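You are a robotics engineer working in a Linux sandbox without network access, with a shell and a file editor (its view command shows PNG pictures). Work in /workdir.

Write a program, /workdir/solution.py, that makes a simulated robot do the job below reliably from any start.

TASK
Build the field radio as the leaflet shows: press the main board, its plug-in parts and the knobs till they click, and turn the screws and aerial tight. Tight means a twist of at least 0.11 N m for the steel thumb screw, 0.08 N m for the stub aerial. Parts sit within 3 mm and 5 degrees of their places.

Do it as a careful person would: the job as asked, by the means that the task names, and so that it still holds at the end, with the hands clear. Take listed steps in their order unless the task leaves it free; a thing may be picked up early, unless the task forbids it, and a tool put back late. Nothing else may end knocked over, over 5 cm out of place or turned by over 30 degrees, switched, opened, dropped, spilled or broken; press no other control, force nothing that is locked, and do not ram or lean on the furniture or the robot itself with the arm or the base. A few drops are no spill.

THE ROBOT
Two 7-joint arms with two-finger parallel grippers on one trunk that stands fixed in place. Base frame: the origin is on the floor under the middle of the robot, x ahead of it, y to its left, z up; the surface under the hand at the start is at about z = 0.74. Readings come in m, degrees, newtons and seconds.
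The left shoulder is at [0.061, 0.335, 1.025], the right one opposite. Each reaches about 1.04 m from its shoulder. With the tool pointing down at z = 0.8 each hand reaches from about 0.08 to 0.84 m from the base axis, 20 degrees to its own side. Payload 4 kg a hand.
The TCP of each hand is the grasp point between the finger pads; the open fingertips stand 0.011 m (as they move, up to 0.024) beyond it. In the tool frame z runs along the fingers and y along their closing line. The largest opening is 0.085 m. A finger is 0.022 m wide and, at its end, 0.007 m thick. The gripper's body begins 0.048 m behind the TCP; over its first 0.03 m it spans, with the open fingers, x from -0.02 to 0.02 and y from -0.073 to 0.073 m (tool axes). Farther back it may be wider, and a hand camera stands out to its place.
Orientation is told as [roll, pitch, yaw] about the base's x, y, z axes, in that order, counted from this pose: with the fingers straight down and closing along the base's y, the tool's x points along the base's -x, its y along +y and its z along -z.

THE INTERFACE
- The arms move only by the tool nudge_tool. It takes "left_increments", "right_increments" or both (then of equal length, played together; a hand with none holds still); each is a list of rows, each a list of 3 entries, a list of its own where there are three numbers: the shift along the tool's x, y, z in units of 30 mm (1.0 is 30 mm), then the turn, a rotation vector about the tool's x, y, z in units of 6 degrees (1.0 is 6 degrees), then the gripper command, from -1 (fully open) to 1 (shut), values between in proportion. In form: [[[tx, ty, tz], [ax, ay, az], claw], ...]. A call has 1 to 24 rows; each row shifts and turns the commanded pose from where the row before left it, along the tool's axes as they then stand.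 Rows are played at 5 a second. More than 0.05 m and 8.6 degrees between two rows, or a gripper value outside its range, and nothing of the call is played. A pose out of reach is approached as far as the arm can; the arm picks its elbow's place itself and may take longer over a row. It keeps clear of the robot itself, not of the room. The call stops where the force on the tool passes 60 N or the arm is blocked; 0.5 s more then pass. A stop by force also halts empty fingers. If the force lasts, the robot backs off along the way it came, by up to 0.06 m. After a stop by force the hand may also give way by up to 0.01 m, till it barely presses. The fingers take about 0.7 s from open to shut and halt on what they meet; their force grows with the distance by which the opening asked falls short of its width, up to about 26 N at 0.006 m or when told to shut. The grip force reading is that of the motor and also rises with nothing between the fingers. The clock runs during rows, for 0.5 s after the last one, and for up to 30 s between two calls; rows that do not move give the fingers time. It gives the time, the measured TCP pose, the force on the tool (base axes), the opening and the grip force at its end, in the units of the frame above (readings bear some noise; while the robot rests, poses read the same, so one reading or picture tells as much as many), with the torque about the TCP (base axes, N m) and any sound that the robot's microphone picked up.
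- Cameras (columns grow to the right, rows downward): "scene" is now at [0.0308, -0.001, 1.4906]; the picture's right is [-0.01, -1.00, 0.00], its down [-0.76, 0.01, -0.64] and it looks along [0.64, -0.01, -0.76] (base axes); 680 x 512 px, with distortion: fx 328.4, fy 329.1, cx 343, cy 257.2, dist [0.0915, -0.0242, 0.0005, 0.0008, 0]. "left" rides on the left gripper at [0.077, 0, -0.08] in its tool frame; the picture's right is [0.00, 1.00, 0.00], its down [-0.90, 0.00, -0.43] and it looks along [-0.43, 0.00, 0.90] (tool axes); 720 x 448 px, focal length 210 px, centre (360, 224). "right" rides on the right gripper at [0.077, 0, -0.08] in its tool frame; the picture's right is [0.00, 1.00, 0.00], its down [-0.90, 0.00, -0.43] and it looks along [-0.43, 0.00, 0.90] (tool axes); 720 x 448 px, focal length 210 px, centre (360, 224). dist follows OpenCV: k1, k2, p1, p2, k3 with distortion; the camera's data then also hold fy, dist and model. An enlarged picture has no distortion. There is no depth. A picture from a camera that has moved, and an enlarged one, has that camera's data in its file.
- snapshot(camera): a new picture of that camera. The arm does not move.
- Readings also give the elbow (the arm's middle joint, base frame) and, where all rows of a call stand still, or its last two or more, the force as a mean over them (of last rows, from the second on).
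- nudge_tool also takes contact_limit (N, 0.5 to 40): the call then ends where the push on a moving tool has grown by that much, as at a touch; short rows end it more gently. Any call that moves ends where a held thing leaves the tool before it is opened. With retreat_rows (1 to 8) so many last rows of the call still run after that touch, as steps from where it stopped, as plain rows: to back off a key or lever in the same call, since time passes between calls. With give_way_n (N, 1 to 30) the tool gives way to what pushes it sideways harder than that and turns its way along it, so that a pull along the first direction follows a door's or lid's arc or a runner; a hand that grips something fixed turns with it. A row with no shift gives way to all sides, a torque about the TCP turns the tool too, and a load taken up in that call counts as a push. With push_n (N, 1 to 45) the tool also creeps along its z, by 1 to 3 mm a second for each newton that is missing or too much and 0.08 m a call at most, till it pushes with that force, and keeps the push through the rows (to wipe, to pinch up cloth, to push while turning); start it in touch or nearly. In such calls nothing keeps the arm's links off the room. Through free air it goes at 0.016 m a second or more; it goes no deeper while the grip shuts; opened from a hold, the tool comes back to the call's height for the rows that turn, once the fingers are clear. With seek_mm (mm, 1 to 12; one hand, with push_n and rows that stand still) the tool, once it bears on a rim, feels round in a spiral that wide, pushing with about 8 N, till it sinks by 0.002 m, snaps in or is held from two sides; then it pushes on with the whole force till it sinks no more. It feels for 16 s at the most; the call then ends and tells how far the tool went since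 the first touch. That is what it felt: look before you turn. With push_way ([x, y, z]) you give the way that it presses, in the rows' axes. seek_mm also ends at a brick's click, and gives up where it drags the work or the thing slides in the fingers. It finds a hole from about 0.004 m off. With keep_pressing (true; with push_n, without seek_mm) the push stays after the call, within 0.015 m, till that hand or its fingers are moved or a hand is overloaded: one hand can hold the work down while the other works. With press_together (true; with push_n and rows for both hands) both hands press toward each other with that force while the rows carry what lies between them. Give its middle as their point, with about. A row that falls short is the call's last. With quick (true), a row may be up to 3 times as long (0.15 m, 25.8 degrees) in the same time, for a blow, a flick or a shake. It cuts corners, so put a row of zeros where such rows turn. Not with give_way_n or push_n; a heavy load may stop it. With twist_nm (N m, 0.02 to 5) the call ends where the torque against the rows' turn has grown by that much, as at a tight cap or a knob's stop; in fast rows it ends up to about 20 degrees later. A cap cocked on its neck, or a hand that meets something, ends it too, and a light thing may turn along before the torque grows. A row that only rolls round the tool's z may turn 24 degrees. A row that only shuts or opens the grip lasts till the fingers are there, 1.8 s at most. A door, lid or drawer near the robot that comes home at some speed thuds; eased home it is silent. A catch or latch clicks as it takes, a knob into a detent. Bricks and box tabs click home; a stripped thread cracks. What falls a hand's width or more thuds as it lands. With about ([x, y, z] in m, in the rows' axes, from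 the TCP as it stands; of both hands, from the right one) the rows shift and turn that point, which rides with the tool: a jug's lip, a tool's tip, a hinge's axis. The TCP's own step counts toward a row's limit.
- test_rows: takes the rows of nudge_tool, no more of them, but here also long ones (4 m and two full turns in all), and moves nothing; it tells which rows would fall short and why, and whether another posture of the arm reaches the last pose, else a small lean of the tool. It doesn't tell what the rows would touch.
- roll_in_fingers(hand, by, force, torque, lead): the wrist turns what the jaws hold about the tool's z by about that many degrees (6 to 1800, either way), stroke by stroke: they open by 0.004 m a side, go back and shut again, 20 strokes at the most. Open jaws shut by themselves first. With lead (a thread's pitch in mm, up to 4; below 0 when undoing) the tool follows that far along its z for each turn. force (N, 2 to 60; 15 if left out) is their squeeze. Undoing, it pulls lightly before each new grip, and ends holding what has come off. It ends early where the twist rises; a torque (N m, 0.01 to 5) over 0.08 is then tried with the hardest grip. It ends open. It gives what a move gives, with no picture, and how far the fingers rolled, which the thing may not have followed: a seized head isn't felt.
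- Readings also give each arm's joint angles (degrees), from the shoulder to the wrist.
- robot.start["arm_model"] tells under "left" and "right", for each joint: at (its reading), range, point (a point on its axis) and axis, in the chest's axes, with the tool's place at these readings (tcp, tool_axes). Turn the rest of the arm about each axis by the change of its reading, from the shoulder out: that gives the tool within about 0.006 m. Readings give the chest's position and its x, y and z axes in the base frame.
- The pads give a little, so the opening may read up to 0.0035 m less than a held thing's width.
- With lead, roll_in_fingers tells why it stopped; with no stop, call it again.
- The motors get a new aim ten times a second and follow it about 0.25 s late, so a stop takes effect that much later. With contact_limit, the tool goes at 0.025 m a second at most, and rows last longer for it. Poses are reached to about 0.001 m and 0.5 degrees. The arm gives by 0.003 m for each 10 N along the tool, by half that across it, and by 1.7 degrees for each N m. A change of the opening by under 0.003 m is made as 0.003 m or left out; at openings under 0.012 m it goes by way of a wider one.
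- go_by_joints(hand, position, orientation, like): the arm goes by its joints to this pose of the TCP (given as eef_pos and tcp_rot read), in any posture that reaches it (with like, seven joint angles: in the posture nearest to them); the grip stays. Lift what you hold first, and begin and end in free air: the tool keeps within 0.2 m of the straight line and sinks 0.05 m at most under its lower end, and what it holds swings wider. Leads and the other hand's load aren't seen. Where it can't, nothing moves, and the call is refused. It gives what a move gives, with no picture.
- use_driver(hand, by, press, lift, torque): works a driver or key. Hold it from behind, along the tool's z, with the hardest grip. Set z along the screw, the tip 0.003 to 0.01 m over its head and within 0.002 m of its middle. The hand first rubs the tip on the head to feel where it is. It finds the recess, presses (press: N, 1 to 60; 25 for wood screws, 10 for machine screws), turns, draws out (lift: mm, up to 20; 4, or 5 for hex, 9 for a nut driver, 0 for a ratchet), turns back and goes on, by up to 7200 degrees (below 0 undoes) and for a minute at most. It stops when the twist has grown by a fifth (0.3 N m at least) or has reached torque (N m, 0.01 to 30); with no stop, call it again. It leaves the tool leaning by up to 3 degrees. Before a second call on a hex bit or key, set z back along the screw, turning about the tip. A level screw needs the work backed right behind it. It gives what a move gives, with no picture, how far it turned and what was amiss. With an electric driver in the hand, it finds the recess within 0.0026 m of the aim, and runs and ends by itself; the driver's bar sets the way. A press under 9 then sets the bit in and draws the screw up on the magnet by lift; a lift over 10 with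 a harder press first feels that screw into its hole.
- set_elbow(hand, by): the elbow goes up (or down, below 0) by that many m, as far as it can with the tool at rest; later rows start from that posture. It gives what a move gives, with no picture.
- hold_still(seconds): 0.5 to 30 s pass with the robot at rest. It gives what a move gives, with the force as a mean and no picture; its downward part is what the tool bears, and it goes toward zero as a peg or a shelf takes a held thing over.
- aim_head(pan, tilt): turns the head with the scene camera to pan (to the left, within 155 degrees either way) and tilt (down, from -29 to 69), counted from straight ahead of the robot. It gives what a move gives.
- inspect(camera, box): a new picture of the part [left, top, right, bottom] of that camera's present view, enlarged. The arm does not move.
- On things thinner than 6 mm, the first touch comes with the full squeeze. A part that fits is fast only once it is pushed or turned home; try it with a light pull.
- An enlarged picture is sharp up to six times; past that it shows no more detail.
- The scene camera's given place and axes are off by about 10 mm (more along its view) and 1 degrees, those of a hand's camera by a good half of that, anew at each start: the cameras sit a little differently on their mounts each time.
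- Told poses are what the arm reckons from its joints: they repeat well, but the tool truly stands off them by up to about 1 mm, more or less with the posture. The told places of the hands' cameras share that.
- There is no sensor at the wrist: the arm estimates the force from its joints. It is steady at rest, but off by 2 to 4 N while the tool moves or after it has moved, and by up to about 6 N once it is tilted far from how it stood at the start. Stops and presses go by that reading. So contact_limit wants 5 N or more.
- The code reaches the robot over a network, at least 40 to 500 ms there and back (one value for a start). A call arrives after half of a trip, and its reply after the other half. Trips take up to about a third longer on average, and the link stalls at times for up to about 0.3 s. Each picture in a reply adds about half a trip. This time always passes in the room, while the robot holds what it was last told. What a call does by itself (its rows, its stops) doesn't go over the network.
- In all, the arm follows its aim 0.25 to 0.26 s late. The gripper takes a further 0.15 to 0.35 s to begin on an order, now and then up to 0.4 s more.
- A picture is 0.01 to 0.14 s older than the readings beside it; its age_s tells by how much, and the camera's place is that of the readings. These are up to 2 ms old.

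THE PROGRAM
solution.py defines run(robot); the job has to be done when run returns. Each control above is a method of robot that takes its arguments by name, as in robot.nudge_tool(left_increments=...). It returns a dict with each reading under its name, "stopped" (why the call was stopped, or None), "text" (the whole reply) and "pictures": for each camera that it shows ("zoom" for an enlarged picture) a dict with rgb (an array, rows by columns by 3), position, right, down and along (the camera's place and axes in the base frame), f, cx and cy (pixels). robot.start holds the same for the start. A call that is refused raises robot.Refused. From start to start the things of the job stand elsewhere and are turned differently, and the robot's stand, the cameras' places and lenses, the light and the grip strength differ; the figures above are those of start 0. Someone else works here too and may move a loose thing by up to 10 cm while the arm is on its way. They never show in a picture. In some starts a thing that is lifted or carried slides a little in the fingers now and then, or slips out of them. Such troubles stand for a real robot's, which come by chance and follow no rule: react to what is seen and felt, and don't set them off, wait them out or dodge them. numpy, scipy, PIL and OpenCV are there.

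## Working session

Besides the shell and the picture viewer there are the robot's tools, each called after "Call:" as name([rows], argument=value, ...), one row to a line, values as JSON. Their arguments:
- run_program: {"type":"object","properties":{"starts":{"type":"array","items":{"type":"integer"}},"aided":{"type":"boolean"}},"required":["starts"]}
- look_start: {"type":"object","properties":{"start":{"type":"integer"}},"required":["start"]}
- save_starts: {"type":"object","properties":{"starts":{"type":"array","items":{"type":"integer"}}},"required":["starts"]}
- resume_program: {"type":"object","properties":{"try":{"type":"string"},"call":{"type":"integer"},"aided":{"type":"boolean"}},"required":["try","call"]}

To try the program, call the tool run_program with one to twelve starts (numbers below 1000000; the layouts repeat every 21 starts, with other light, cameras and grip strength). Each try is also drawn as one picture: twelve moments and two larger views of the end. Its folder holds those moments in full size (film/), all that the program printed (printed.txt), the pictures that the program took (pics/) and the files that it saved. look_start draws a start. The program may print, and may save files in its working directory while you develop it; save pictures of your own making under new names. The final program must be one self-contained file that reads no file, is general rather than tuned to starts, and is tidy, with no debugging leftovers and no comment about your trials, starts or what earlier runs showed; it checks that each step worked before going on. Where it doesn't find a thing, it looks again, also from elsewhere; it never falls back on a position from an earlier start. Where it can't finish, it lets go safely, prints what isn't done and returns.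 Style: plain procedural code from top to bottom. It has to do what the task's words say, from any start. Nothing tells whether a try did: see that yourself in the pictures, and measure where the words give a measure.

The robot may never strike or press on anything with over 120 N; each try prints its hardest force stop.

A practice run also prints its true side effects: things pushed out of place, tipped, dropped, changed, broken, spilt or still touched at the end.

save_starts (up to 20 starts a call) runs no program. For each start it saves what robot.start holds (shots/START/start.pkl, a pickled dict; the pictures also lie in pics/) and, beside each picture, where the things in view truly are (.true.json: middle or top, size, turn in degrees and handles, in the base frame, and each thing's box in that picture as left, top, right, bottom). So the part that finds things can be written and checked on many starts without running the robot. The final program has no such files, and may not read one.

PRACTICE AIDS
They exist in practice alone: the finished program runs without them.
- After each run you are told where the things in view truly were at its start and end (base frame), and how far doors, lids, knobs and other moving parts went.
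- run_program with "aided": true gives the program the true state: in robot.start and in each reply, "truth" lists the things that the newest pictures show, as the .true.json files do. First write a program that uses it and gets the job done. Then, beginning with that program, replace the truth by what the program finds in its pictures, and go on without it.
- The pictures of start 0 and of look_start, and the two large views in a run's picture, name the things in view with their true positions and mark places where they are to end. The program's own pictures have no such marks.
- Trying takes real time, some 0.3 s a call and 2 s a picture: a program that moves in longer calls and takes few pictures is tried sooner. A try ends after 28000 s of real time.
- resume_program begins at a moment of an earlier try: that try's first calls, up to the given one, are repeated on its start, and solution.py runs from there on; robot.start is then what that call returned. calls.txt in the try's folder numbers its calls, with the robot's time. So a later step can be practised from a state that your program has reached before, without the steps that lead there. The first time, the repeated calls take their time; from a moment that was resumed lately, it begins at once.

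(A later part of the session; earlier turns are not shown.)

```bash
cd /workdir; cat src/g_plan.py src/h_job.py
```

```text
# ---------------------------------------------------------------- planning how to take a thing to its place

# Where each thing may be pinched: the middle, the closing line, the width, and how poor a hold that is.
PINCHES = {
    'board': [((5, 0, 6), Y, 17.7, 0)],
    'lid': [((-5, 10, 30), Y, 12.2, 0)],
    'display': [((0, 0, 13), Y, 22, 0), ((0, 0, 13), X, 34, 0), ((0, 0, 7.8), Y, 28, 1.5), ((0, 0, 7.8), X, 38, 1.5)],
    'processor': [((0, -12, 13), X, 18, 0.3), ((0, 0, 7.8), Y, 40, 1), ((0, 0, 7.8), X, 24, 1)],
    'tuner': [((0, 0, 12.5), Y, 18, 0), ((0, 0, 12.5), X, 14.7, 0), ((0, 0, 7.8), Y, 30, 1.5), ((0, 0, 7.8), X, 21, 1.5)],
    'crystal': [((0, 0, 11.5), Y, 21, 0), ((0, 0, 11.5), X, 13, 0), ((0, 0, 8), Z, 16, 2)],
    'buzzer': [((0, 0, 12.3), apply(spin(way), X), 15, 0) for way in (0, 30, 60)],
    'battery': [((0, 0, 12), Y, 48, 0), ((0, 0, 12), X, 26, 0), ((0, 0, 9), Z, 18, 0.5)],
    'shield': [((0, 0, 13), Y, 40, 0), ((0, 0, 13), X, 30, 0)],
    'screw': [((0, 0, 20), Y, 20, 0)],
    'knob': [((0, 0, 8), Y, 22.3, 0)],
    'aerial': [((0, 0, 40), Y, 14, 0)]}
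STEEPEST = {'screw': 12, 'aerial': 12, 'lid': 12, 'board': 22}
TIGHT, ROOMY = 7, 14
REGRIP = 4.0


@functools.cache
def grips_of(kind):
    """Tool poses in a thing's frame that pinch it cleanly, with their widths and costs."""
    m = MODELS[kind]
    points = np.vstack([m['edges'][:, 0], m['corners']])
    pitches = np.r_[np.arange(0, 360, 10), 175, 185]
    across, depth = grid((-5, -2.5, 0, 2.5, 5), (2, 3.5, 5, 8)).T
    grips, widths, costs = [], [], []
    for middle, line, width, cost in PINCHES[kind]:
        tip = fingertip(width)
        frames = (pose(middle) @ swing(Y, line) @ turn(np.outer(pitches, Y)))[:, None] @ spin([0, 180])
        for frame in frames.reshape(-1, 4, 4):
            tools = frame @ pose(np.c_[across, 0 * depth, depth - tip])
            x, y, z = np.moveaxis(apply(inverse(tools), points), -1, 0)
            clean = ~np.any((np.abs(x) < 12) & (z < tip + 0.8) & (np.abs(y) > width / 2 + 0.4) | (z < -45), 1)
            grips.extend(tools[clean])
            widths.extend([width] * clean.sum())
            costs.extend((cost + 0.4 * (across / 5) ** 2 + 5 / depth ** 2)[clean])
    return np.array(grips), np.array(widths), np.array(costs)


def twins_of(m, T):
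    return T @ spin(np.arange(m['fold']) * 360 / m['fold'])


def ways_to_rest(kind):
    """The directions of a thing's frame that point up when it lies at rest."""
    if kind in ('screw', 'knob', 'buzzer'):
        return np.array([X, -X, Z, -Z][:2 if kind == 'screw' else 4])
    if kind in UPRIGHT:
        return Z[None]
    m = MODELS[kind]
    planes = planes_of(ConvexHull(m['corners']))
    steady = np.ones(len(planes), bool)
    for weight in m['faces'][:, 0].mean(0) + np.r_[np.eye(3), -np.eye(3)] * 1.5:
        feet = weight - (planes @ np.r_[weight, 1])[:, None] * planes[:, :3]
        steady &= depth_in(planes, feet) > -0.01
    return -planes[steady, :3]


def resting_places(job, thing):
    """Poses on free parts of the mat, or for screws in the bar, where a thing can be put down for a new grip."""
    m, level = thing['model'], job['mat'][2, 3]
    relief = relief_of(job, thing)
    radius = np.linalg.norm(m['size'][:2]) / 2
    room = cv2.distanceTransform(np.uint8(relief < level + 1), cv2.DIST_L2, 5)
    inside = cv2.distanceTransform(np.uint8(relief > level - 1), cv2.DIST_L2, 5) > radius + 12
    merit = np.where(inside, room.clip(max=radius + 60), 0) - 0.1 * np.abs(np.arange(PLAN_SIZE[0]) + PLAN_CORNER[0] - 600)[:, None]
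    spots = []
    for first in range(0, PLAN_SIZE[1], 125):
        band = merit[:, first:first + 125]
        cell = np.add(np.unravel_index(band.argmax(), band.shape), (0, first))
        if inside[tuple(cell)] and room[tuple(cell)] > radius + 12:
            spots.append(np.r_[PLAN_CORNER + cell, level])
    lying = (spin(np.arange(0, 360, 30))[:, None] @ swing(ways_to_rest(thing['kind']), Z) @ pose(-m['middle'])).reshape(-1, 4, 4)
    lying = pose(-np.outer(apply(lying, m['corners'])[..., 2].min(1), Z)) @ lying
    places = [pose(spot) @ lying for spot in spots]
    for bar in named(job, 'bar') * (thing['kind'] == 'screw'):
        holes = [bar['pose'] @ shift(x, 0, 3) for x in BAR_HOLES]
        places += [twins_of(m, T) for T in holes if relief[cells_of(apply(T, rod(22, 0, 0)))].max() < T[2, 3] + 10]
    return np.concatenate(places) if places else np.zeros((0, 4, 4))


def leaned(hand, tools):
    """Tool poses tipped toward the shoulder as far as the arm's length demands, and by how many degrees."""
    arm = arm_of(hand, shift(z=25) @ tools)
    angle = np.degrees((np.linalg.norm(arm, axis=-1) - REACH + 2).clip(0) / WRIST * 1.1)
    return pose(tools[..., :3, 3], (turn(unit(np.cross(tools[..., :3, 2], arm)) * angle[..., None]) @ tools)[..., :3, :3]), angle


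def strain(job, hand, tools):
    """How awkward these tool poses are for an arm; infinite where it can't take them."""
    lean = lean_of(tools)
    cost = (lean / 32) ** 2 + (roll_of(hand, tools) / 150) ** 4 + 0.3 * ~in_reach(hand, tools, 15)
    cost[(lean > 61) | ~in_reach(hand, tools) | ~in_reach(hand, shift(z=25) @ tools)] = np.inf
    for T in job['beyond'][hand]:
        alike = np.sum(tools[:, :3, :3] * T[:3, :3], (1, 2)) > 2.85
        cost[alike & (np.linalg.norm(tools[:, :3, 3] - T[:3, 3], axis=1) < 120)] = np.inf
    return cost


def room_round(job, thing):
    """The relief without a thing, padded by several margins, and the thing's own."""
    relief = relief_of(job, thing)
    room = {by: padded(relief, by) for by in (1, 2, 6)}
    room['own'] = np.zeros_like(relief)
    if thing['pose'] is not None:
        np.maximum.at(room['own'], *thing['imprint'])
    return room


def crowding(room, tools, widths, picking):
    """0 where the fingers have room to spare at these poses, 1 where they just fit, infinite where they don't."""
    def clear(relief, part, spare, margin, i):
        result = np.zeros(len(tools), bool)
        for width in np.unique(widths[i]):
            j = i & (widths == width)
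            result[j] = clearance(relief, apply(tools[j], gripper_points(width + spare)[part])) > margin
        return result

    fits = clear(room[1], 0, 0, 0.8, np.ones(len(tools), bool))
    fits = clear(room[6], 1, TIGHT, 4, clear(room[1], 0, TIGHT, 0.8, fits))
    roomy = clear(room[2], 0, ROOMY, 1.3, fits)
    if picking:
        roomy = clear(room['own'], 0, ROOMY, 0.5, roomy)
        fits = roomy | clear(room['own'], 0, TIGHT, 0.5, fits & ~roomy)
    return np.where(fits, 1.0 - roomy, np.inf)


def cheapest_route(table, costs, starts, seats):
    """The (station, hand, grip) entries along the cheapest way from a start to a seat, and its cost."""
    onward = np.where(seats, 0, np.inf).astype(np.float32)
    rests = ~(starts | seats)
    for _ in range(4 if rests.any() else 1):
        finish = (table[~starts] + onward[~starts, None, None]).min(0) + costs
        onward[rests] = REGRIP + (table[rests] + finish).min((1, 2), initial=np.inf)
    total = table[starts] + finish
    station, hand, grip = np.unravel_index(total.argmin(), total.shape)
    route = [(station, hand, grip)]
    while np.isfinite(total.min()) and len(route) < 10:
        station = (table[:, hand, grip] + onward).argmin()
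        route.append((station, hand, grip))
        if seats[station]:
            break
        hand, grip = np.unravel_index((table[station] + finish).argmin(), finish.shape)
        route.append((station, hand, grip))
    return route, total.min()


def plan_by(job, thing, room, rests, seats, hand):
    """The best first move of a way from where a thing is to one of the seats, resting on the way at need."""
    kind = thing['kind']
    grips, widths, costs = grips_of(kind)
    holding = thing['pose'] is None
    if holding:
        count = len(grips) * (len(rests) > 0)
        grips = np.concatenate([inverse(job['held'][hand][1])[None], grips[:count]])
        widths, costs = np.r_[round(opening_of(job, hand)), widths[:count]], np.r_[0, costs[:count]]
    first = pose()[None] if holding else twins_of(thing['model'], thing['pose'])
    stations = np.concatenate([first, rests, seats])
    order = np.arange(len(stations))
    is_start, is_seat = order < len(first), order >= len(first) + len(rests)
    steep = stations[:, 2, :3] @ grips[:, :3, 2].T < -0.48
    steep[is_seat] &= angle_between(grips[:, :3, 2], -Z) < STEEPEST.get(kind, 60) + 8 * holding
    table = np.full((len(stations), 2, len(grips)), np.inf, np.float32)
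    s, g = np.nonzero(steep)
    for h, name in enumerate(HANDS):
        tools, extra = stations[s] @ grips[g], np.zeros(len(s))
        picks = is_start[s]
        tools[picks], angle = leaned(name, tools[picks])
        extra[picks] = np.where(angle < 5, 0.6 * angle, np.inf)
        if hand:
            extra[picks] += gap(tools[picks], tool_of(job, name))[1].clip(max=90) / 90 if name == hand else 2
        table[s, h, g] = strain(job, name, tools) + extra
    checked = np.zeros(table.shape, bool)
    if holding:
        table[:, :, 0][:, 1 - HANDS.index(hand)] = table[0] = np.inf
        table[0, HANDS.index(hand), 0] = 0
        checked[0] = True
    while True:
        route, cost = cheapest_route(table, costs, is_start, is_seat)
        if not np.isfinite(cost):
            return {'cost': np.inf}
        if all(checked[entry] for entry in route):
            break
        for s, h, g in route:
            if not checked[s, h, g]:
                alike = np.sum(grips[:, :3, :3] * grips[g, :3, :3], (1, 2)) > 2.85
                g = np.flatnonzero(alike & ~checked[s, h] & np.isfinite(table[s, h]))
                tools = leaned(HANDS[h], stations[s] @ grips[g])[0] if is_start[s] else stations[s] @ grips[g]
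                table[s, h, g] += crowding(room, tools, widths[g], is_start[s])
                checked[s, h, g] = True
    (start, h, g), (end, _, _) = route[:2]
    tool = leaned(HANDS[h], stations[start] @ grips[g])[0]
    log('route', kind, round(float(cost), 1), [(HANDS[h], stations[s, :3, 3].round().tolist(), round(float(lean_of(stations[s] @ grips[g])))) for s, h, g in route]) #dev
    return {'cost': cost, 'hand': HANDS[h], 'tool': tool, 'grip': grips[g], 'width': widths[g], 'goal': stations[end], 'seated': is_seat[end],
            'spare': ROOMY if crowding(room, tool[None], widths[g, None], True)[0] == 0 else TIGHT}


def plan_for(job, thing, seats, hand=None):
    """How to go on with a thing that lies loose or is held by the hand."""
    room = room_round(job, thing)
    plan = plan_by(job, thing, room, np.zeros((0, 4, 4)), seats, hand)
    if plan['cost'] > REGRIP + 4:
        plan = plan_by(job, thing, room, resting_places(job, thing), seats, hand)
    if not np.isfinite(plan['cost']):
        raise Trouble(f"there is no way to bring the {thing['kind']} to its place")
    return plan


# ---------------------------------------------------------------- looking closely

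def stereo_views(job, hand, tool, points):
    """Two near views of the points from different sides, with the hand turned as it is at the tool pose."""
    target = points.mean(0)
    offsets = grid(span(100, 25), span(100, 25), (40, 60, 80, 105, 130))
    tools = pose(offsets) @ tool
    cameras = tools @ job['lens'][hand]['told']
    across, down, ahead = apply(inverse(cameras), target).T
    sights = cameras[:, :3, 3] - target
    hidden = clearance(job['padded relief'], target + sights[:, None] * np.linspace(0.35, 1, 12)[:, None]) < 0
    cost = (np.linalg.norm(sights, axis=1) / 80 + (angle_between(sights, Z) - 40).clip(0) / 15 + np.linalg.norm(offsets, axis=1) / 200
            + 10 * (np.abs(across / ahead) - 0.7).clip(0) + 10 * (np.abs(down / ahead + 0.35) - 0.3).clip(0) + 2 * hidden)
    usable = np.flatnonzero(in_reach(hand, tools, 2) & (headroom(job, hand, tools) > 15))
    if len(usable) < 2:
        job['beyond'][hand].append(tool)
        raise Trouble(f'the {hand} hand finds no room to look')
    pairs = cost[usable, None] + 1.2 * cost[usable] - angle_between(sights[usable, None], sights[usable]).clip(max=28) / 6
    views = []
    for i in np.unravel_index(pairs.argmin(), pairs.shape):
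        travel(job, hand, tools[usable[i]])
        views.append(picture(job, hand, points))
    return views


def round_about(point, width):
    return point + box(width, width, -width / 4, width / 4)


def look_closely(job, hand, thing, tool):
    """Measures where a loose thing lies, and finds it anew if it has gone."""
    kind, middle = thing['kind'], middle_of(thing)
    take_turn(job, hand)
    set_claw(job, hand, 85)
    views = stereo_views(job, hand, tool, round_about(middle, thing['model']['size'].max() + 25))
    T, score = fit_at(job, views, kind, middle)
    keep('close', views, kind=kind, T=T, score=score, before=thing['pose']) #dev
    log('close', kind, round(score), None if T is None else np.round(gap(T, thing['pose']), 1)) #dev
    if score > 0.5 * CLEAR[kind]:
        put(thing, T)
        update_relief(job)
        return
    put(thing, None)
    look_again(job, [middle[1]])
    raise Trouble(f'the {kind} was not where it had been')


def measure_held(job, hand, views):
    """Finds how the thing sits between the fingers."""
    thing, held = job['held'][hand]
    m = thing['model']
    views = [{**view, 'pose': inverse(view['tool']) @ view['pose'], 'mask': 0 * view['mask']} for view in views]
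    pinch = fingertip(opening_of(job, hand)) * Z - 5 * Z
    poses = about(turn(grid(span(5, 5), span(20, 4), span(5, 5))), pinch) @ held
    rough = best_of(views, m, poses, grid(span(5, 1), [0], span(5, 1)), 0.6, 4, 1)
    fits = np.array([refine(views, m, T, (1, 0.5, 1, 3, 6, 3), (1.2, 0.8, 0.5, 0.4)) for T in [held, *rough]])
    merit = np.array([support(views, m, T, 0.4) for T in fits])
    best = (merit + 0.04 * (np.arange(len(fits)) == 0)).argmax()
    keep('held', views, kind=thing['kind'], T=fits[best], before=held, fits=fits) #dev
    log('held', thing['kind'], merit.round(2), six_of(fits[best] @ inverse(held), apply(held, m['middle']))) #dev
    job['held'][hand] = thing, fits[best]


def measure_radio(job, base, views):
    """Finds anew where a part of the radio stands, and moves all that is fitted along with it."""
    for view in views:
        mask_fingers(view)
        for thing in standing(job, base, *named(job, 'case')):
            if thing['done'] and thing['pose'][2, 3] > base['pose'][2, 3]:
                blank(view, thing['model']['solids'], thing['pose'])
        if view['load']:
            blank(view, view['load'][0]['model']['solids'], view['tool'] @ view['load'][1], 4)
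    T, score = home_in(views, base['model'], base['pose'], 7)
    T = refine(views, base['model'], T, (1, 1, 1, 0.3, 0.3, 0.5), (0.6, 0.4))
    keep('radio', views, kind=base['kind'], T=T, before=base['pose']) #dev
    log('radio', base['kind'], round(score), round(support(views, base['model'], T), 2), six_of(T @ inverse(base['pose']), base['pose'][:3, 3])) #dev
    change = T @ inverse(base['pose'])
    for thing in standing(job):
        if thing['done']:
            put(thing, change @ thing['pose'])
    update_relief(job)


# ---------------------------------------------------------------- taking and putting down

def lower(job, hand, tool, limit=10):
    """Goes straight down to a pose, the last part of the way ready to stop at a touch; tells how far it fell short."""
    above = shift(z=20) @ tool
    if tool_of(job, hand)[2, 3] > above[2, 3] + 1:
        travel(job, hand, above)
        move(job, hand, above)
    move(job, hand, tool, 4, contact_limit=limit)
    return tool_of(job, hand)[2, 3] - tool[2, 3]


def rise(job, hand, height):
    move(job, hand, drawn_in(hand, (shift(z=height) @ tool_of(job, hand))[None])[0], 15)


def pick_up(job, thing, seats):
    """Takes hold of a thing with a grip that serves to bring it nearer to a seat; gives the hand."""
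    plan = plan_for(job, thing, seats)
    for _ in range(3):
        hand = plan['hand']
        look_closely(job, hand, thing, plan['tool'])
        plan = plan_for(job, thing, seats, hand)
        if plan['hand'] == hand and gap(plan['tool'], tool_of(job, hand))[1] < 40:
            break
    hand = plan['hand']
    take_turn(job, hand)
    set_claw(job, hand, plan['width'] + plan['spare'])
    short = lower(job, hand, plan['tool'])
    if short < 2:
        grip(job, hand, 0)
    log('pick', thing['kind'], hand, 'short', round(short, 1), 'width', plan['width'], opening_of(job, hand), 'lean', lean_of(plan['tool']).round()) #dev
    if short >= 2 or abs(opening_of(job, hand) - plan['width']) > 3:
        grip(job, hand, plan['width'] + plan['spare'])
        rise(job, hand, 40)
        raise Trouble(f"the fingers missed the {thing['kind']}")
    job['held'][hand] = thing, inverse(plan['grip'])
    put(thing, None)
    update_relief(job)
    rise(job, hand, 35)
    measure_held(job, hand, [picture(job, hand, held_points(job, hand))])
    return hand


def held_points(job, hand):
    thing, held = job['held'][hand]
    return round_about(apply(tool_of(job, hand) @ held, thing['model']['middle']), thing['model']['size'].max() + 8)


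def let_go(job, hand):
    thing, held = job['held'][hand]
    T = tool_of(job, hand) @ held
    grip(job, hand, opening_of(job, hand) + TIGHT)
    job['held'][hand] = None
    put(thing, T)
    update_relief(job)
    rise(job, hand, 40)


def line_up(job, hand, base, seat, measure):
    """Holds the thing just above a seat, which is given in the frame of its base; gives the tool's pose when it is home."""
    thing = job['held'][hand][0]

    def home():
        return base['pose'] @ seat @ inverse(job['held'][hand][1])

    points = round_about(apply(base['pose'] @ seat, np.zeros(3)), max(90, thing['model']['size'].max() + 50))
    views = stereo_views(job, hand, home(), points)
    measure(job, base, views)
    lift = 5 - clearance(padded(relief_of(job), 2), apply(base['pose'] @ seat, thing['model']['edges'][:, 0]))
    travel(job, hand, shift(z=lift) @ home())
    views.append(picture(job, hand, points))
    measure(job, base, views)
    measure_held(job, hand, [picture(job, hand, held_points(job, hand))])
    move(job, hand, shift(z=lift) @ home())
    return home()


def measure_bar(job, bar, views):
    for view in views:
        blank(view, view['load'][0]['model']['solids'], view['tool'] @ view['load'][1], 4)
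    T, score = home_in(views, bar['model'], bar['pose'], 7)
    keep('bar', views, kind='bar', T=T, before=bar['pose']) #dev
    log('bar', round(score), six_of(T @ inverse(bar['pose']), bar['pose'][:3, 3])) #dev
    put(bar, T)


def set_down(job, hand, place):
    """Puts the held thing on the mat, or a screw into the bar."""
    thing, held = job['held'][hand]
    if thing['kind'] == 'screw' and place[2, 2] > 0.9:
        bar = named(job, 'bar')[0]
        short = lower(job, hand, line_up(job, hand, bar, inverse(bar['pose']) @ place, measure_bar), 6)
        log('in bar, short', round(short, 1)) #dev
        if short > 4:
            press(job, hand, 8, seek_mm=3)
    else:
        travel(job, hand, shift(z=25) @ place @ inverse(held))
        measure_held(job, hand, [picture(job, hand, held_points(job, hand))])
        short = lower(job, hand, shift(z=-2) @ place @ inverse(job['held'][hand][1]), 5)
        log('set down, short', round(short, 1)) #dev
    let_go(job, hand)


def press(job, hand, force, rows=8, **options):
    """Pushes straight down."""
    return stay(job, hand, rows, push_n=force, push_way=(-tool_of(job, hand)[2, :3]).tolist(), **options)


def fetch(job, thing, seats):
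    """Gets a thing into a hand with a grip that suits one of the seats; gives the hand and that seat."""
    for _ in range(6):
        hand = pick_up(job, thing, seats)
        plan = plan_for(job, thing, seats, hand)
        if plan['seated']:
            return hand, plan['goal']
        set_down(job, hand, plan['goal'])
    raise Trouble(f"the {thing['kind']} found no good grip")


# ---------------------------------------------------------------- the leaflet's steps

# For each part: what it is fitted to, and where.
SEATS = {'board': ('case', [shift(*BOARD_AT, 9)]),
         'display': ('board', [shift(56, 0, 2.6)]), 'processor': ('board', [shift(-18, 0, 2.6)]), 'tuner': ('board', [shift(-52, 0, 2.6)]),
         'crystal': ('board', [shift(5, 0, 2.6)]), 'buzzer': ('board', [shift(25, 0, 2.6)]),
         'battery': ('case', [shift(*BAY_AT, 3)]), 'shield': ('board', [shift(-52, 0, 1.6)]),
         'lid': ('case', [shift(z=32)]),
         'screw': ('lid', [shift(x, y, -2) for x, y in CORNERS]),
         'knob': ('lid', [shift(x, y, 7.5) for x, y in SHAFTS]),
         'aerial': ('lid', [shift(*STUD_AT, 10)])}
```

```bash
cd /workdir; cat devhooks.py e3.py build.py dev.py lg.sh; ls runs | tail -20
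```

```text
# DEV HOOKS
import pickle, os, time
np.set_printoptions(precision=2, suppress=True, linewidth=200)
DEV = {'calls': 0, 'n': 0, 'time': 0, 'truth': {}, 'cpu': time.process_time()}
START = int(os.getcwd().split('start')[-1].split('_')[0]) if 'start' in os.getcwd() else -1
def log(*a):
    with open('log.txt', 'a') as f: print(f"[{DEV['calls']} {DEV['time']:.0f}s]", *a, file=f)
def six_of(D, at):
    return np.r_[apply(D, at) - at, rotvec_of(D)].round(1)
def keep(tag, views, **data):
    DEV['n'] += 1
    os.makedirs('k', exist_ok=True)
    vs = [{**{a: b for a, b in v.items() if a not in ('image', 'rgb', 'colours', 'around', 'mask', 'load')}, 'png': cv2.imencode('.png', v['rgb'], [cv2.IMWRITE_PNG_COMPRESSION, 1])[1],
           'mask': cv2.imencode('.png', v['mask'])[1], 'load': v['load'] and (v['load'][0]['kind'], v['load'][1])} for v in views]
    pickle.dump(dict(views=vs, truth=DEV['truth'], **data), open(f"k/{DEV['calls']:04d}_{tag}_{data.get('kind', '')}.pkl", 'wb'))
def trace(job, name, arguments, reply):
    DEV['calls'] += 1
    DEV['time'] = reply.get('time', DEV['time'])
    for t in reply.get('truth', []): DEV['truth'][t['name']] = t
    options = {k: v for k, v in arguments.items() if not k.endswith('increments') and k != 'push_way'}
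    with open('texts.txt', 'a') as f: print(DEV['calls'], name, options, reply['text'], file=f)
    if name in ('inspect', 'snapshot'): return
    if name == 'test_rows':
        if 'every row' not in reply['text']: log('test_rows', reply['text'][:300].replace('\n', ' '))
        return
    extra = [l for l in reply['text'].split('\n') if not re.match(r'(time|left_|right_|chest|head pan|truth)', l)]
    if options or reply['stopped'] or 'sound' in reply['text']:
        hand = arguments.get('hand') or ('left' if 'left_increments' in arguments else 'right')
        log(' ', name, options, 'z', round(tool_of(job, hand)[2, 3], 1), 'F', force_of(job, hand), 'w', round(opening_of(job, hand), 1), '|', ' '.join(extra)[:400])
def truth_of(word):
    return [(t['name'], np.round(np.array(t['centre']) * 1000).tolist(), t.get('yaw'), t.get('tilt')) for t in DEV['truth'].values() if word in t['name']]
def checkpoint(job, tag=''):
    things = [{k: v for k, v in t.items() if k not in ('model', 'imprint')} for t in job['things']]
    held = {h: v and ([t is v[0] for t in job['things']].index(True), v[1]) for h, v in job['held'].items()}
    state = {k: v for k, v in job.items() if k not in ('robot', 'now', 'things', 'padded relief', 'held', 'dbg', 'ground', 'bench')}
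    import zlib
    pickle.dump((state, things, held, DEV['calls'], zlib.compress(pickle.dumps((job['ground'], job['bench'])), 1)), open(f"ck_{DEV['calls']:04d}.pkl", 'wb'))
    log('CHECKPOINT', tag, 'cpu', round(time.process_time() - DEV['cpu']))
def restore(robot, path):
    import zlib
    job, things, held, DEV['calls'], blob = pickle.load(open(path, 'rb'))
    job['ground'], job['bench'] = pickle.loads(zlib.decompress(blob))
    job.update(robot=robot, now=robot and robot.start, things=[{**t, **new_thing(t['kind'], t['pose']), 'done': t['done']} for t in things])
    job['held'] = {h: v and (job['things'][v[0]], v[1]) for h, v in held.items()}
    update_relief(job)
    return job
import traceback
def show(job, hand, word):
    call(job, 'snapshot', camera=hand); log('TRUTH', truth_of(word))
def step(job, kind, seat_list):
    base = named(job, SEATS[kind][0])[0]
    thing = [t for t in named(job, kind) if not t['done'] and t['pose'] is not None][0]
    seats = np.concatenate([twins_of(thing['model'], base['pose'] @ s) for s in seat_list])
    hand, goal = fetch(job, thing, seats)
    seat = inverse(base['pose']) @ goal
    seat_list.pop(int(np.argmin([gap(seat, s)[0] for s in seat_list])))
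    home = line_up(job, hand, base, seat, measure_radio)
    checkpoint(job, kind + ' lined up ' + hand); log('home', home[:3, 3], 'lean', lean_of(home), 'base', base['pose'][:3, 3]); job['home'] = home
    show(job, hand, kind)
    log('SHORT', lower(job, hand, home, 6))
    if kind in ('screw', 'aerial'):
        press(job, hand, 5); log('SHORT', tool_of(job, hand)[2, 3] - home[2, 3])
        show(job, hand, kind)
        for _ in range(3):
            r = call(job, 'roll_in_fingers', hand=hand, by=1080, torque=0.15, lead=1.0)
            log('SHORT', tool_of(job, hand)[2, 3] - home[2, 3]); show(job, hand, kind)
            if 'twist' in r['text']: break
        job['claw'][hand] = 1 - opening_of(job, hand) / 42.5
    else:
        for force in (10, 18, 26, 34):
            r = press(job, hand, force); log('SHORT', tool_of(job, hand)[2, 3] - home[2, 3])
            if 'click' in r['text']: break
    let_go(job, hand)
    put(thing, base['pose'] @ seat); thing['done'] = True; update_relief(job)
    picture(job, hand, round_about(middle_of(thing), 70)); show(job, hand, kind)
    checkpoint(job, kind + ' done')
def run(robot):
    job = new_job(robot)
    for t in robot.start.get('truth', []): DEV['truth'][t['name']] = t
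    survey(job)
    log([(t['kind'], middle_of(t).round().tolist(), round(t.get('score', 0))) for t in job['things']], [six_of(job['lens'][h]['error'], np.zeros(3)) for h in HANDS])
    checkpoint(job, 'survey')
    order = ['board', 'display', 'processor', 'tuner', 'buzzer', 'crystal', 'battery', 'shield'] if START in (4, 5) else ['lid', 'screw', 'screw', 'knob', 'aerial']
    free = {k: list(v[1]) for k, v in SEATS.items()}
    for kind in order:
        try: step(job, kind, free[kind])
        except Exception:
            log('FAILED', kind, traceback.format_exc()[-700:])
            if kind in ('board', 'lid') or any(job['held'].values()): return
import glob,sys,re
src=''.join(open(f).read() for f in sorted(glob.glob('/workdir/src/[a-z]_*.py')))
if len(sys.argv)>1 and sys.argv[1]=='final':
    src=''.join(l for l in src.splitlines(True) if not l.rstrip().endswith('#dev'))
else:
    src+=open('/workdir/devhooks.py').read()+''.join('\n\n'+open(f).read() for f in sys.argv[1:])
open('/workdir/solution.py','w').write(src)
compile(src,'solution.py','exec')
import glob,pickle,numpy as np,cv2
np.set_printoptions(precision=2,suppress=True,linewidth=170)
def keep(*a,**k): pass
def log(*a): print(*a)
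for _f in sorted(glob.glob('/workdir/src/[a-h]_*.py')): exec(compile(open(_f).read(),_f,'exec'))
from mont import mont
def mkview(p,D=np.eye(4)):
    A=np.stack([p['right'],p['down'],p['along']],1);u,_,vt=np.linalg.svd(A)
    told=pose(np.array(p['position'])*1000,u@vt)
    return dict(told=told,pose=told@D,f=p['f'],centre=np.array([p['cx'],p['cy']])+OFF,rgb=p['rgb'],image=cv2.GaussianBlur(p['rgb'].astype(np.float32),(0,0),0.8),hand=p.get('hand'))
OFF=-0.5
def overlay(view,items,k=1,crop=None):
    im=cv2.resize(view['rgb'],None,fx=k,fy=k,interpolation=cv2.INTER_CUBIC)
    allp=[]
    for n,(m,T) in enumerate(items):
        i=visible_edges(m,apply(inverse(T),view['pose'][:3,3]))
        uv=(project(view,apply(T,m['edges'][i,0]))+0.5)*k-0.5; allp.append(uv)
        for u,v in uv:
            if abs(u)<1e4 and abs(v)<1e4: cv2.circle(im,(int(round(u*4)),int(round(v*4))),3,[(255,0,255),(0,255,0),(255,255,0),(0,255,255)][n%4],-1,cv2.LINE_AA,2)
    if crop:
        c=(allp[0].min(0)+allp[0].max(0))/2
        im=cv2.getRectSubPix(im,(crop,crop),(float(np.clip(round(c[0]),0,im.shape[1]-1))+0.5*(crop%2==0),float(np.clip(round(c[1]),0,im.shape[0]-1))+0.5*(crop%2==0)))
    return im
def dims(obs,m,reaches=(0.8,0.5),label=None):
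    """obs: list of (view,T,others). prints per-solid corrections"""
    for k,s in enumerate(m['solids']):
        for part in ('hull','hollow'):
            if s[part] is None: continue
            pts=s[part].points;lo,hi=pts.min(0),pts.max(0);c=(lo+hi)/2;sz=np.maximum(hi-lo,1e-3)
            own=(m['edge_owner']==k)
            n_out=len(edge_samples(s['hull'],m['spacing']));idx=np.flatnonzero(own)
            idx=idx[:n_out] if part=='hull' else idx[n_out:]
            x=np.zeros(7)
            def deform(x):
                mm=dict(m);e=m['edges'].copy();q=(e[idx,0]-c)/sz
                e[idx,0]+=np.c_[x[0]+q[:,0]*(x[2]+x[6]*q[:,1]),x[1]+q[:,1]*x[3],x[4]*(0.5-q[:,2])+x[5]*(0.5+q[:,2])]
                mm['edges']=e;return mm
            ms=[match_edges(v,m,T,reaches[0],o) for v,T,o in obs]
            def err(x):
                mm=deform(x);return np.concatenate([edge_errors(v,mm,T,a)[np.isin(a['index'],idx)] for (v,T,o),a in zip(obs,ms) if a])
            w0=np.concatenate([a['weight'][np.isin(a['index'],idx)] for a in ms if a])
            if len(w0)<5: continue
            e=err(x);J=np.stack([(err(d*0.01)-e)/0.01 for d in np.eye(7)],1)
            for wd in (0.8,0.5,0.3,0.2,0.15,0.15):
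                w=w0/(1+((e+J@x)/wd)**2)**2
                H=J.T@(J*w[:,None])+np.eye(7)*0.05
                x=-np.linalg.solve(H,J.T@(w*e))
            sd=0.15*np.sqrt(np.diag(np.linalg.inv(H)))
            val=[c[0]+x[0],c[1]+x[1],sz[0]+x[2],sz[1]+x[3],lo[2]+x[4],hi[2]+x[5],x[6]]
            print(f"{k:2d} {s['material']:7s}{part:7s} n={w.sum():5.0f} "+' '.join(f"{n}={v:7.2f}{'?' if d>0.15 else ' '}({dv:+.2f})" for n,v,dv,d in zip(('x','y','w','d','z0','z1','tap'),val,x,sd)))
def calib(views,objs,reaches=(6,4,3,2,1.4,1,0.7,0.5),D0=None,spreadobj=(10,10,10,3,3,3)):
    """views: list of (view,objindex); objs: list of [m,T]; one camera"""
    D0=np.eye(4) if D0 is None else D0
    def scene(x):
        D=D0@step_of(x[:6]);Ts=[T@step_of(x[6+6*i:12+6*i]) for i,(m,T) in enumerate(objs)]
        return [(dict(v,pose=v['told']@D),objs[i][0],Ts[i],()) for v,i in views]
    x=adjust(scene,np.array([5,5,5,1,1,1]+list(spreadobj)*len(objs),float),reaches)
    return D0@step_of(x[:6]),[T@step_of(x[6+6*i:12+6*i]) for i,(m,T) in enumerate(objs)]
def six(T): return np.r_[T[:3,3],rotvec_of(T)]
def tri(obs,T=np.eye(4)):
    A=np.zeros((3,3));b=np.zeros(3)
    for v,uv in obs:
        d=unit(v['pose'][:3,:3]@np.r_[(np.array(uv)-v['centre'])/v['f'],1]);P=np.eye(3)-np.outer(d,d);A+=P;b+=P@v['pose'][:3,3]
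    p=np.linalg.solve(A,b);return apply(inverse(T),p),np.array([np.linalg.norm(project(v,p)-uv) for v,uv in obs]).max()
def onplane(v,uv,z,T=np.eye(4)):
    C=inverse(T)@v['pose'];d=C[:3,:3]@np.r_[(np.array(uv)-v['centre'])/v['f'],1];return C[:3,3]+d*(z-C[2,3])/d[2]
def load(run):
    d=pickle.load(open(f'/workdir/runs/{run}/survey.pkl','rb'))
    for v in d['views']:
        v['rgb']=cv2.imdecode(v.pop('png'),1);v['image']=cv2.GaussianBlur(v['rgb'].astype(np.float32),(0,0),0.8)
    return d
def prep(d):
    cast={h:mat_tint(np.vstack([v['rgb'] for v in d['views'] if v['hand']==h and v['tag']=='start'])) for h in('left','right')}
    for v in d['views']:
        ray=v['pose'][:3,:3]@np.r_[(np.array(v['rgb'].shape[1::-1])/2-v['centre'])/v['f'],1]
        v['scale']=v['f']/((760-v['pose'][2,3])/ray[2]) if v['tag']!='pads' else v['f']/110
        v['cast']=cast[v['hand']];v['around']=surroundings(v['rgb'],v['scale']);remask(v)
    return d
def remask(v):
    v['mask']=np.zeros(v['rgb'].shape[:2],np.uint8);blank(v,pad_solids(v['opening'])+finger_solids(v['opening']),v['tool'],v['f']/50)
import os
RUNS=['010_start0']+sorted([os.path.basename(os.path.dirname(f)) for f in glob.glob('/workdir/runs/011_*/survey.pkl')],key=lambda r:int(r[9:]))+['010_start2','010_start11']
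NAMES={'battery':'battery','lid':'lid','board':'main board','tuner':'tuner','processor':'processor','display':'display','crystal':'crystal','buzzer':'buzzer','shield':'shield','screw':'screw','knob':'knob','aerial':'aerial'}
def loadcal(r):
    d=load(r);cal=pickle.load(open('/workdir/cal.pkl','rb'))[r]
    for v in d['views']: v['pose']=v['told']@cal[v['hand']][0]
    prep(d)
    d['case']={h:cal[h][1] for h in cal}
    d['things']=[(k,np.array(t['centre'])*1000,t) for t in d['truth'] for k,n in NAMES.items() if n in t['name']]
    return d
def crop(v,m,T,size=60,px=200,draw=True):
    c=project(v,apply(T,m['middle']));k=px/(size*v['f']/np.linalg.norm(apply(T,m['middle'])-v['pose'][:3,3]))
    M=np.array([[k,0,px/2-k*c[0]],[0,k,px/2-k*c[1]]]);im=cv2.warpAffine(v['rgb'],M,(px,px),flags=cv2.INTER_CUBIC)
    if draw:
        i=visible_edges(m,apply(inverse(T),v['pose'][:3,3]))
        for u in (project(v,apply(T,m['edges'][i,0]))-c)*k+px/2: cv2.circle(im,(int(round(u[0]*4)),int(round(u[1]*4))),2,(255,0,255),-1,cv2.LINE_AA,2)
    return im
#!/bin/bash
# lg.sh run [from] [to] [pattern]
grep -v '^  File\|^    \|^Traceback\|^$' /workdir/runs/$1/log.txt | sed -E "s/(left|right) joints allow a turn about the tool's z of: \[[^]]*\]//g; s/: the force on the tool changed by as much as was asked; the commanded pose now lies on the row's line, as far along as the tool got//; s/nudge_tool //; s/([0-9]\.[0-9]{2})[0-9]+/\1/g; s/\.0,/,/g; s/\.0\]/]/g; s/'//g; s/  +/ /g" | awk -v a=${2:-0} -v b=${3:-99999} '{n=substr($1,2)+0; if(substr($1,1,1)!="[") n=last; last=n; if(n>=a&&n<=b) print}' | grep -E "${4:-.}" | cut -c1-${W:-260}
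010_start0
010_start11
010_start2
010_start4
011_start1
011_start10
011_start12
011_start13
011_start14
011_start3
011_start4
011_start5
011_start6
011_start7
011_start8
011_start9
012_start13
012_start4
012_start5
012_start9
```

```bash
cd /workdir; ./lg.sh 012_start4 | cut -c1-220 | head -150; ls runs/012_start4 runs/012_start4/k
```

```text
[69 87s] [(case, [706, 71, 779], 0), (lid, [769, 348, 782], 593), (bar, [567, -206, 759], 328), (tuner, [727, -104, 760], 168), (display, [760, -322, 762], 215), (processor, [870, -279, 749], 134), (display holder, [795,
[69 87s] CHECKPOINT survey cpu 62
[69 87s] route board 0.6 [(left, [644, 345, 766], 0), (left, [716, 83, 762], 0)]
[77 128s] close board 378 [2.3 0.5]
[77 128s] route board 0.6 [(left, [644, 343, 767], 1), (left, [716, 83, 762], 0)]
[81 133s] {contact_limit: 10} z 813.2 F [ 0. -0.6 -0.2] w 31.2 | 
[82 135s] pick board left short -0.1 width 17.7 17.7 lean 1.0
[84 136s] held board [0.63 0.35 0.44 0.64 0.63] [ 0.1 0.3 0.1 -0.1 -0.3 0.2]
[84 136s] route board 0.0 [(left, [0, 0, 0], 0), (left, [716, 83, 762], 0)]
[90 141s] radio case 398 0.57 [-1.5 -3.5 0.1 -0.1 1.1 -0.4]
[93 144s] radio case 325 0.74 [ 0.1 1.1 -0.2 0.2 -0.6 0. ]
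[94 144s] held board [0.61 0.4 0.38 0.44 0.33] [-0.5 -0. -0.1 0.2 -0.4 0. ]
[95 147s] CHECKPOINT board lined up left cpu 66
[95 147s] home [714.86 74.97 788.48] lean 0.54 base [704.38 68.36 752.99]
[96 147s] TRUTH [(green main board, [715, 82, 775], -90, 0)]
[97 149s] {contact_limit: 6} z 797.9 F [ 0.2 -1.9 0. ] w 17.7 | stopped in row 3 (left hand)
[97 149s] SHORT 2.72
[98 151s] {push_n: 10} z 791.2 F [ 0.7 -0.6 1.7] w 17.7 | 
[98 151s] SHORT 2.62
[99 153s] {push_n: 18} z 791.1 F [-0.1 0.1 9.5] w 17.7 | heard: snap
[99 153s] SHORT 1.22
[100 156s] {push_n: 26} z 789.7 F [-4.9 2. 17.6] w 17.7 | 
[100 156s] SHORT 1.12
[101 158s] {push_n: 34} z 789.6 F [-7.8 2.2 24.7] w 17.7 | 
[101 158s] SHORT -0.27
[105 162s] TRUTH [(green main board, [716, 81, 767], -90, 0)]
[105 162s] CHECKPOINT board done cpu 66
[105 162s] route display 2.8 [(right, [760, -322, 753], 3), (right, [714, 24, 764], 5)]
[113 176s] close display 233 [3.4 2. ]
[113 176s] route display 3.7 [(right, [763, -322, 755], 5), (right, [714, 24, 764], 5)]
[117 181s] {contact_limit: 10} z 808.9 F [-0.7 1.4 -0.4] w 48.5 | 
[118 183s] pick display right short -1.1 width 34 34.0 lean 4.0
[120 184s] held display [0.73 0.61 0.56 0.44 0.5 ] [ 0.1 -0. 0.6 0.9 1.1 1.3]
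[120 184s] route display 4.8 [(right, [0, 0, 0], 4), (right, [569, 20, 753], 4), (left, [569, 20, 753], 0), (left, [714, 24, 764], 0)]
[124 195s] held display [0.37 0.63 0.61 0.82 0.83] [3. 0.5 0.2 0.5 1.2 0.2]
[128 199s] {contact_limit: 5} z 805.3 F [-2.3 -1. 0.3] w 34.0 | stopped in row 5 (right hand)
[128 199s] set down, short 2.7
[130 202s] route display 0.8 [(left, [569, 20, 754], 0), (left, [714, 24, 764], 0)]
[131 202s] test_rows right hand would fall short: row 10, 11, 12, 13, 14, 15 (row 10: joint 5, 7 at its end (1 is at the shoulder); short by 0.04 m and 1.0 degrees; another posture of the arm reaches the last pose)
[132 202s] test_rows right hand would fall short: row 3, 4, 5, 6, 7, 8, 9, 10, 11, 12, 13, 14, 15, 23, 24 (row 3: joint 5, 7 at its end (1 is at the shoulder); short by 0.02 m and 11.0 degrees; another posture of the arm
[134 219s] go_by_joints {hand: right, position: [0.33, -0.52, 1.05], orientation: [0, -1.27e-14, 170]} z 960.1 F [-1.3 0.9 1.1] w 40.9 | 
[140 226s] close display 206 [1.8 0.9]
[140 226s] route display 0.8 [(left, [568, 19, 752], 1), (left, [714, 24, 764], 0)]
[144 232s] {contact_limit: 10} z 803.9 F [ 0.6 -0.6 0.5] w 48.5 | 
[145 234s] pick display left short 0.5 width 34 34.0 lean 1.0
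[147 236s] held display [0.83 0.82 0.62 0.6 0.8 ] [-0. 0.2 -0.2 -0.7 -1. 1. ]
[147 236s] route display 0.3 [(left, [0, 0, 0], 1), (left, [714, 24, 764], 1)]
[153 242s] radio board 284 0.67 [ 1.7 0.3 0.7 0.2 0. -0.1]
[156 246s] radio board 218 0.61 [-0.1 0.4 0.8 -0.2 0.4 -0. ]
[157 246s] held display [0.8 0.67 0.61 0.5 0.45] [ 0.1 0.2 -0. -0.1 -0.1 -0. ]
[158 248s] CHECKPOINT display lined up left cpu 72
[158 248s] home [712.76 24.82 797.97] lean 1.20 base [716. 80.97 763.55]
[159 248s] TRUTH [(purple display module, [715, 25, 786], 90, 2)]
[160 250s] {contact_limit: 6} z 810.0 F [ 1.2 -1. -0.8] w 34.0 | stopped in row 4 (left hand)
[160 250s] SHORT 7.23
[161 253s] {push_n: 10} z 805.2 F [0.1 0.8 0.4] w 34.0 | 
[161 253s] SHORT 6.73
[162 255s] {push_n: 18} z 804.7 F [-1.4 2.4 8.8] w 34.0 | 
[162 255s] SHORT 6.73
[163 258s] {push_n: 26} z 804.7 F [-5.8 4.5 18.8] w 34.0 | 
[163 258s] SHORT 6.73
[164 260s] {push_n: 34} z 804.7 F [-9. 6. 26.1] w 34.0 | 
[164 260s] SHORT 6.53
[168 264s] TRUTH [(purple display module, [715, 23, 783], 92, 15)]
[168 264s] CHECKPOINT display done cpu 72
[168 264s] FAILED processor Traceback (most recent call last):
<run_path>.Trouble: there is no way to bring the processor to its place
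[168 264s] route tuner 6.5 [(right, [727, -104, 753], 0), (right, [571, 20, 753], 0), (left, [571, 20, 753], 0), (left, [717, 133, 766], 1)]
[176 280s] close tuner 177 [1.6 1.4]
[176 280s] route tuner 6.6 [(right, [727, -104, 754], 1), (right, [571, 20, 753], 0), (left, [571, 20, 753], 0), (left, [717, 133, 766], 1)]
[177 280s] test_rows right hand would fall short: row 1, 2 (row 1: joint 7 at its end (1 is at the shoulder); short by 0.01 m and 1.0 degrees; another posture of the arm reaches the last pose)
[183 301s] {contact_limit: 10} z 808.5 F [0.1 1.3 0.2] w 28.9 | 
[184 302s] pick tuner right short -0.2 width 14.7 15.2 lean 1.0
[186 304s] held tuner [0.72 0.76 0.76 0.49 0.52] [0.5 0.3 0.5 0. 1.7 0.1]
[186 304s] route tuner 5.3 [(right, [0, 0, 0], 2), (right, [571, 20, 753], 2), (left, [571, 20, 753], 0), (left, [717, 133, 766], 1)]
[191 320s] held tuner [0.21 0.45 0.43 0.44 0.46] [-1.5 0.8 -0.9 -4.7 -3.2 5.3]
[195 325s] {contact_limit: 5} z 804.3 F [-1.5 0.5 -0.4] w 14.8 | stopped in row 5 (right hand)
[195 325s] set down, short 4.2
[197 328s] route tuner 1.3 [(left, [572, 20, 755], 0), (left, [717, 133, 766], 1)]
[205 339s] close tuner 186 [5. 5.8]
[205 339s] route tuner 1.3 [(left, [568, 19, 752], 2), (left, [717, 133, 766], 1)]
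[209 344s] {contact_limit: 10} z 807.3 F [ 0.1 -1.6 0.5] w 28.9 | 
[210 346s] pick tuner left short -1.2 width 14.7 15.2 lean 2.0
[212 347s] held tuner [0.5 0.68 0.61 0.53 0.71] [-1.2 0.1 -0.2 1.5 0.2 3.4]
[212 347s] route tuner 0.0 [(left, [0, 0, 0], 1), (left, [717, 133, 766], 1)]
[218 354s] radio board 321 0.76 [-0.4 -0.9 -0.8 -0.5 -0.4 -0. ]
[221 356s] radio board 232 0.68 [-0. 0.3 0.2 0.3 -0.2 0. ]
[222 356s] held tuner [0.45 0.72 0.48 0.5 0.57] [-1. 0.6 -0.8 -4.7 1.5 -3. ]
[223 359s] CHECKPOINT tuner lined up left cpu 82
[223 359s] home [719. 131.57 799.05] lean 3.67 base [715.57 80.37 762.99]
[224 359s] TRUTH [(red tuner module, [717, 133, 785], -90, 1)]
[225 361s] {contact_limit: 6} z 811.0 F [0.2 0. 0.4] w 15.2 | stopped in row 3 (left hand)
[225 361s] SHORT 5.14
[226 364s] {push_n: 10} z 804.2 F [-0.3 -0.4 -0.7] w 15.2 | 
[226 364s] SHORT 4.94
[227 366s] {push_n: 18} z 804.0 F [-4.6 1. 9.8] w 15.2 | heard: snap
[227 366s] SHORT -0.65
[228 368s] {push_n: 26} z 798.4 F [-7.1 1.2 18.4] w 15.2 | 
[228 368s] SHORT -0.95
[229 371s] {push_n: 34} z 798.1 F [-10.3 2.3 25.9] w 15.2 | 
[229 371s] SHORT -1.45
[233 375s] TRUTH [(red tuner module, [716, 133, 773], -90, 1)]
[233 375s] CHECKPOINT tuner done cpu 83
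[233 375s] FAILED buzzer Traceback (most recent call last):
<run_path>.Trouble: there is no way to bring the buzzer to its place
[233 375s] FAILED crystal Traceback (most recent call last):
<run_path>.Trouble: there is no way to bring the crystal to its place
[233 375s] route battery 2.3 [(right, [513, 321, 752], 24), (right, [705, -19, 757], 5)]
[241 406s] close battery 202 [2.7 2.6]
[241 406s] route battery 2.2 [(right, [515, 319, 753], 22), (right, [705, -19, 757], 5)]
[245 412s] {contact_limit: 10} z 801.1 F [-2.3 0.7 -0.5] w 62.3 | 
[246 414s] pick battery right short 0.3 width 48 48.09 lean 22.0
[248 415s] held battery [0.48 0.53 0.49 0.14 0.18] [ 3.4 1. -2.9 -5.6 -16. -2. ]
[248 415s] route battery 6.1 [(right, [0, 0, 0], 22), (right, [624, -322, 753], 22), (right, [624, -322, 753], 0), (right, [705, -19, 757], 0)]
[251 424s] held battery [0.69 0.53 0.62 0.46 0.5 ] [0.6 0.1 0.6 0.8 2.4 0.6]
[255 428s] {contact_limit: 5} z 799.9 F [-0.1 0.9 -0.3] w 48.1 | stopped in row 5 (right hand)
[255 428s] set down, short 8.9
[257 431s] route battery 1.7 [(right, [624, -322, 760], 0), (right, [705, -19, 757], 0)]
[263 435s] close battery 211 [6.1 4.3]
[263 435s] route battery 1.7 [(right, [625, -321, 754], 1), (right, [705, -19, 757], 5)]
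[267 441s] {contact_limit: 10} z 805.3 F [-2.1 1.9 -1.1] w 61.9 | 
[268 443s] pick battery right short -0.7 width 48 48.09 lean 1.0
[270 444s] held battery [0.9 0.32 0.35 0.38 0.83] [ 0.6 0.4 -0.9 0.3 0.1 0.2]
[270 444s] route battery 5.7 [(right, [0, 0, 0], 5), (right, [624, -322, 753], 5), (right, [624, -322, 753], 0), (right, [705, -19, 757], 0)]
[273 449s] held battery [0.86 0.37 0.41 0.77 0.8 ] [0. 0.4 0.1 0.3 0.2 0.3]
[277 454s] {contact_limit: 5} z 801.1 F [-2.3 1.3 -0.5] w 48.1 | stopped in row 5 (right hand)
[277 454s] set down, short 4.7
[279 456s] route battery 1.7 [(right, [624, -322, 756], 0), (right, [705, -19, 757], 0)]
[285 460s] close battery 208 [2.3 1.2]
[285 460s] route battery 1.7 [(right, [624, -321, 754], 1), (right, [705, -19, 757], 0)]
[289 466s] {contact_limit: 10} z 804.7 F [-3.5 1.5 -0.1] w 61.9 | 
[290 468s] pick battery right short -0.9 width 48 48.09 lean 1.0
[292 470s] held battery [0.83 0.68 0.38 0.43 0.52] [ 0.1 0.1 -0.6 0.6 -1.2 -0.2]
[292 470s] route battery 1.0 [(right, [0, 0, 0], 1), (right, [705, -19, 757], 1)]
[298 477s] radio case 214 0.47 [ 3.9 -1. -0.1 -0.1 -0.1 -0.2]
[301 480s] radio case 182 0.56 [-0.5 -0. -0.9 -0.4 -0.3 0.5]
[302 480s] held battery [0.27 0.15 0.28 0.45 0.48] [-0.7 0.4 -1.6 -0.6 -4.4 -2.7]
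[303 482s] CHECKPOINT battery lined up right cpu 114
[303 482s] home [708.04 -18.23 785.55] lean 5.31 base [708.92 67.42 753.01]
[304 482s] TRUTH [(orange battery, [710, -21, 787], 87, 7)]
[308 487s] {contact_limit: 6} z 807.3 F [ 3. -6.3 27.3] w 48.8 | stopped in row 5 (right hand)
[308 487s] SHORT 16.55
[309 489s] {push_n: 10} z 802.1 F [-1.6 2. 0.8] w 50.3 | 
[309 489s] SHORT 16.35
[310 491s] {push_n: 18} z 801.9 F [-1.9 1.5 10. ] w 50.3 | 
[310 491s] SHORT 16.25
[311 494s] {push_n: 26} z 801.8 F [-1.5 0.8 17.3] w 50.3 | 
[311 494s] SHORT 15.85
[312 496s] {push_n: 34} z 801.4 F [-3.5 -0.6 25.6] w 50.3 | 
[312 496s] SHORT 15.65
runs/012_start4:
calls.txt
ck_0069.pkl
ck_0095.pkl
ck_0105.pkl
ck_0158.pkl
ck_0168.pkl
ck_0223.pkl
ck_0233.pkl
ck_0303.pkl
ck_0316.pkl
ck_0364.pkl
ck_0374.pkl
film
film.png
k
log.txt
pics
printed.txt
solution.py
texts.txt

runs/012_start4/k:
0000_find_case_.pkl
0014_calibrate_.pkl
0048_calibrate_.pkl
0069_survey_.pkl
0077_close_board.pkl
0084_held_board.pkl
0090_radio_case.pkl
0093_radio_case.pkl
0094_held_board.pkl
0113_close_display.pkl
0120_held_display.pkl
0124_held_display.pkl
0140_close_display.pkl
0147_held_display.pkl
0153_radio_board.pkl
0156_radio_board.pkl
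0157_held_display.pkl
0176_close_tuner.pkl
0186_held_tuner.pkl
0191_held_tuner.pkl
0205_close_tuner.pkl
0212_held_tuner.pkl
0218_radio_board.pkl
0221_radio_board.pkl
0222_held_tuner.pkl
0241_close_battery.pkl
0248_held_battery.pkl
0251_held_battery.pkl
0263_close_battery.pkl
0270_held_battery.pkl
0273_held_battery.pkl
0285_close_battery.pkl
0292_held_battery.pkl
0298_radio_case.pkl
0301_radio_case.pkl
0302_held_battery.pkl
0324_close_shield.pkl
0331_held_shield.pkl
0334_held_shield.pkl
0346_close_shield.pkl
0353_held_shield.pkl
0359_radio_board.pkl
0362_radio_board.pkl
0363_held_shield.pkl
```

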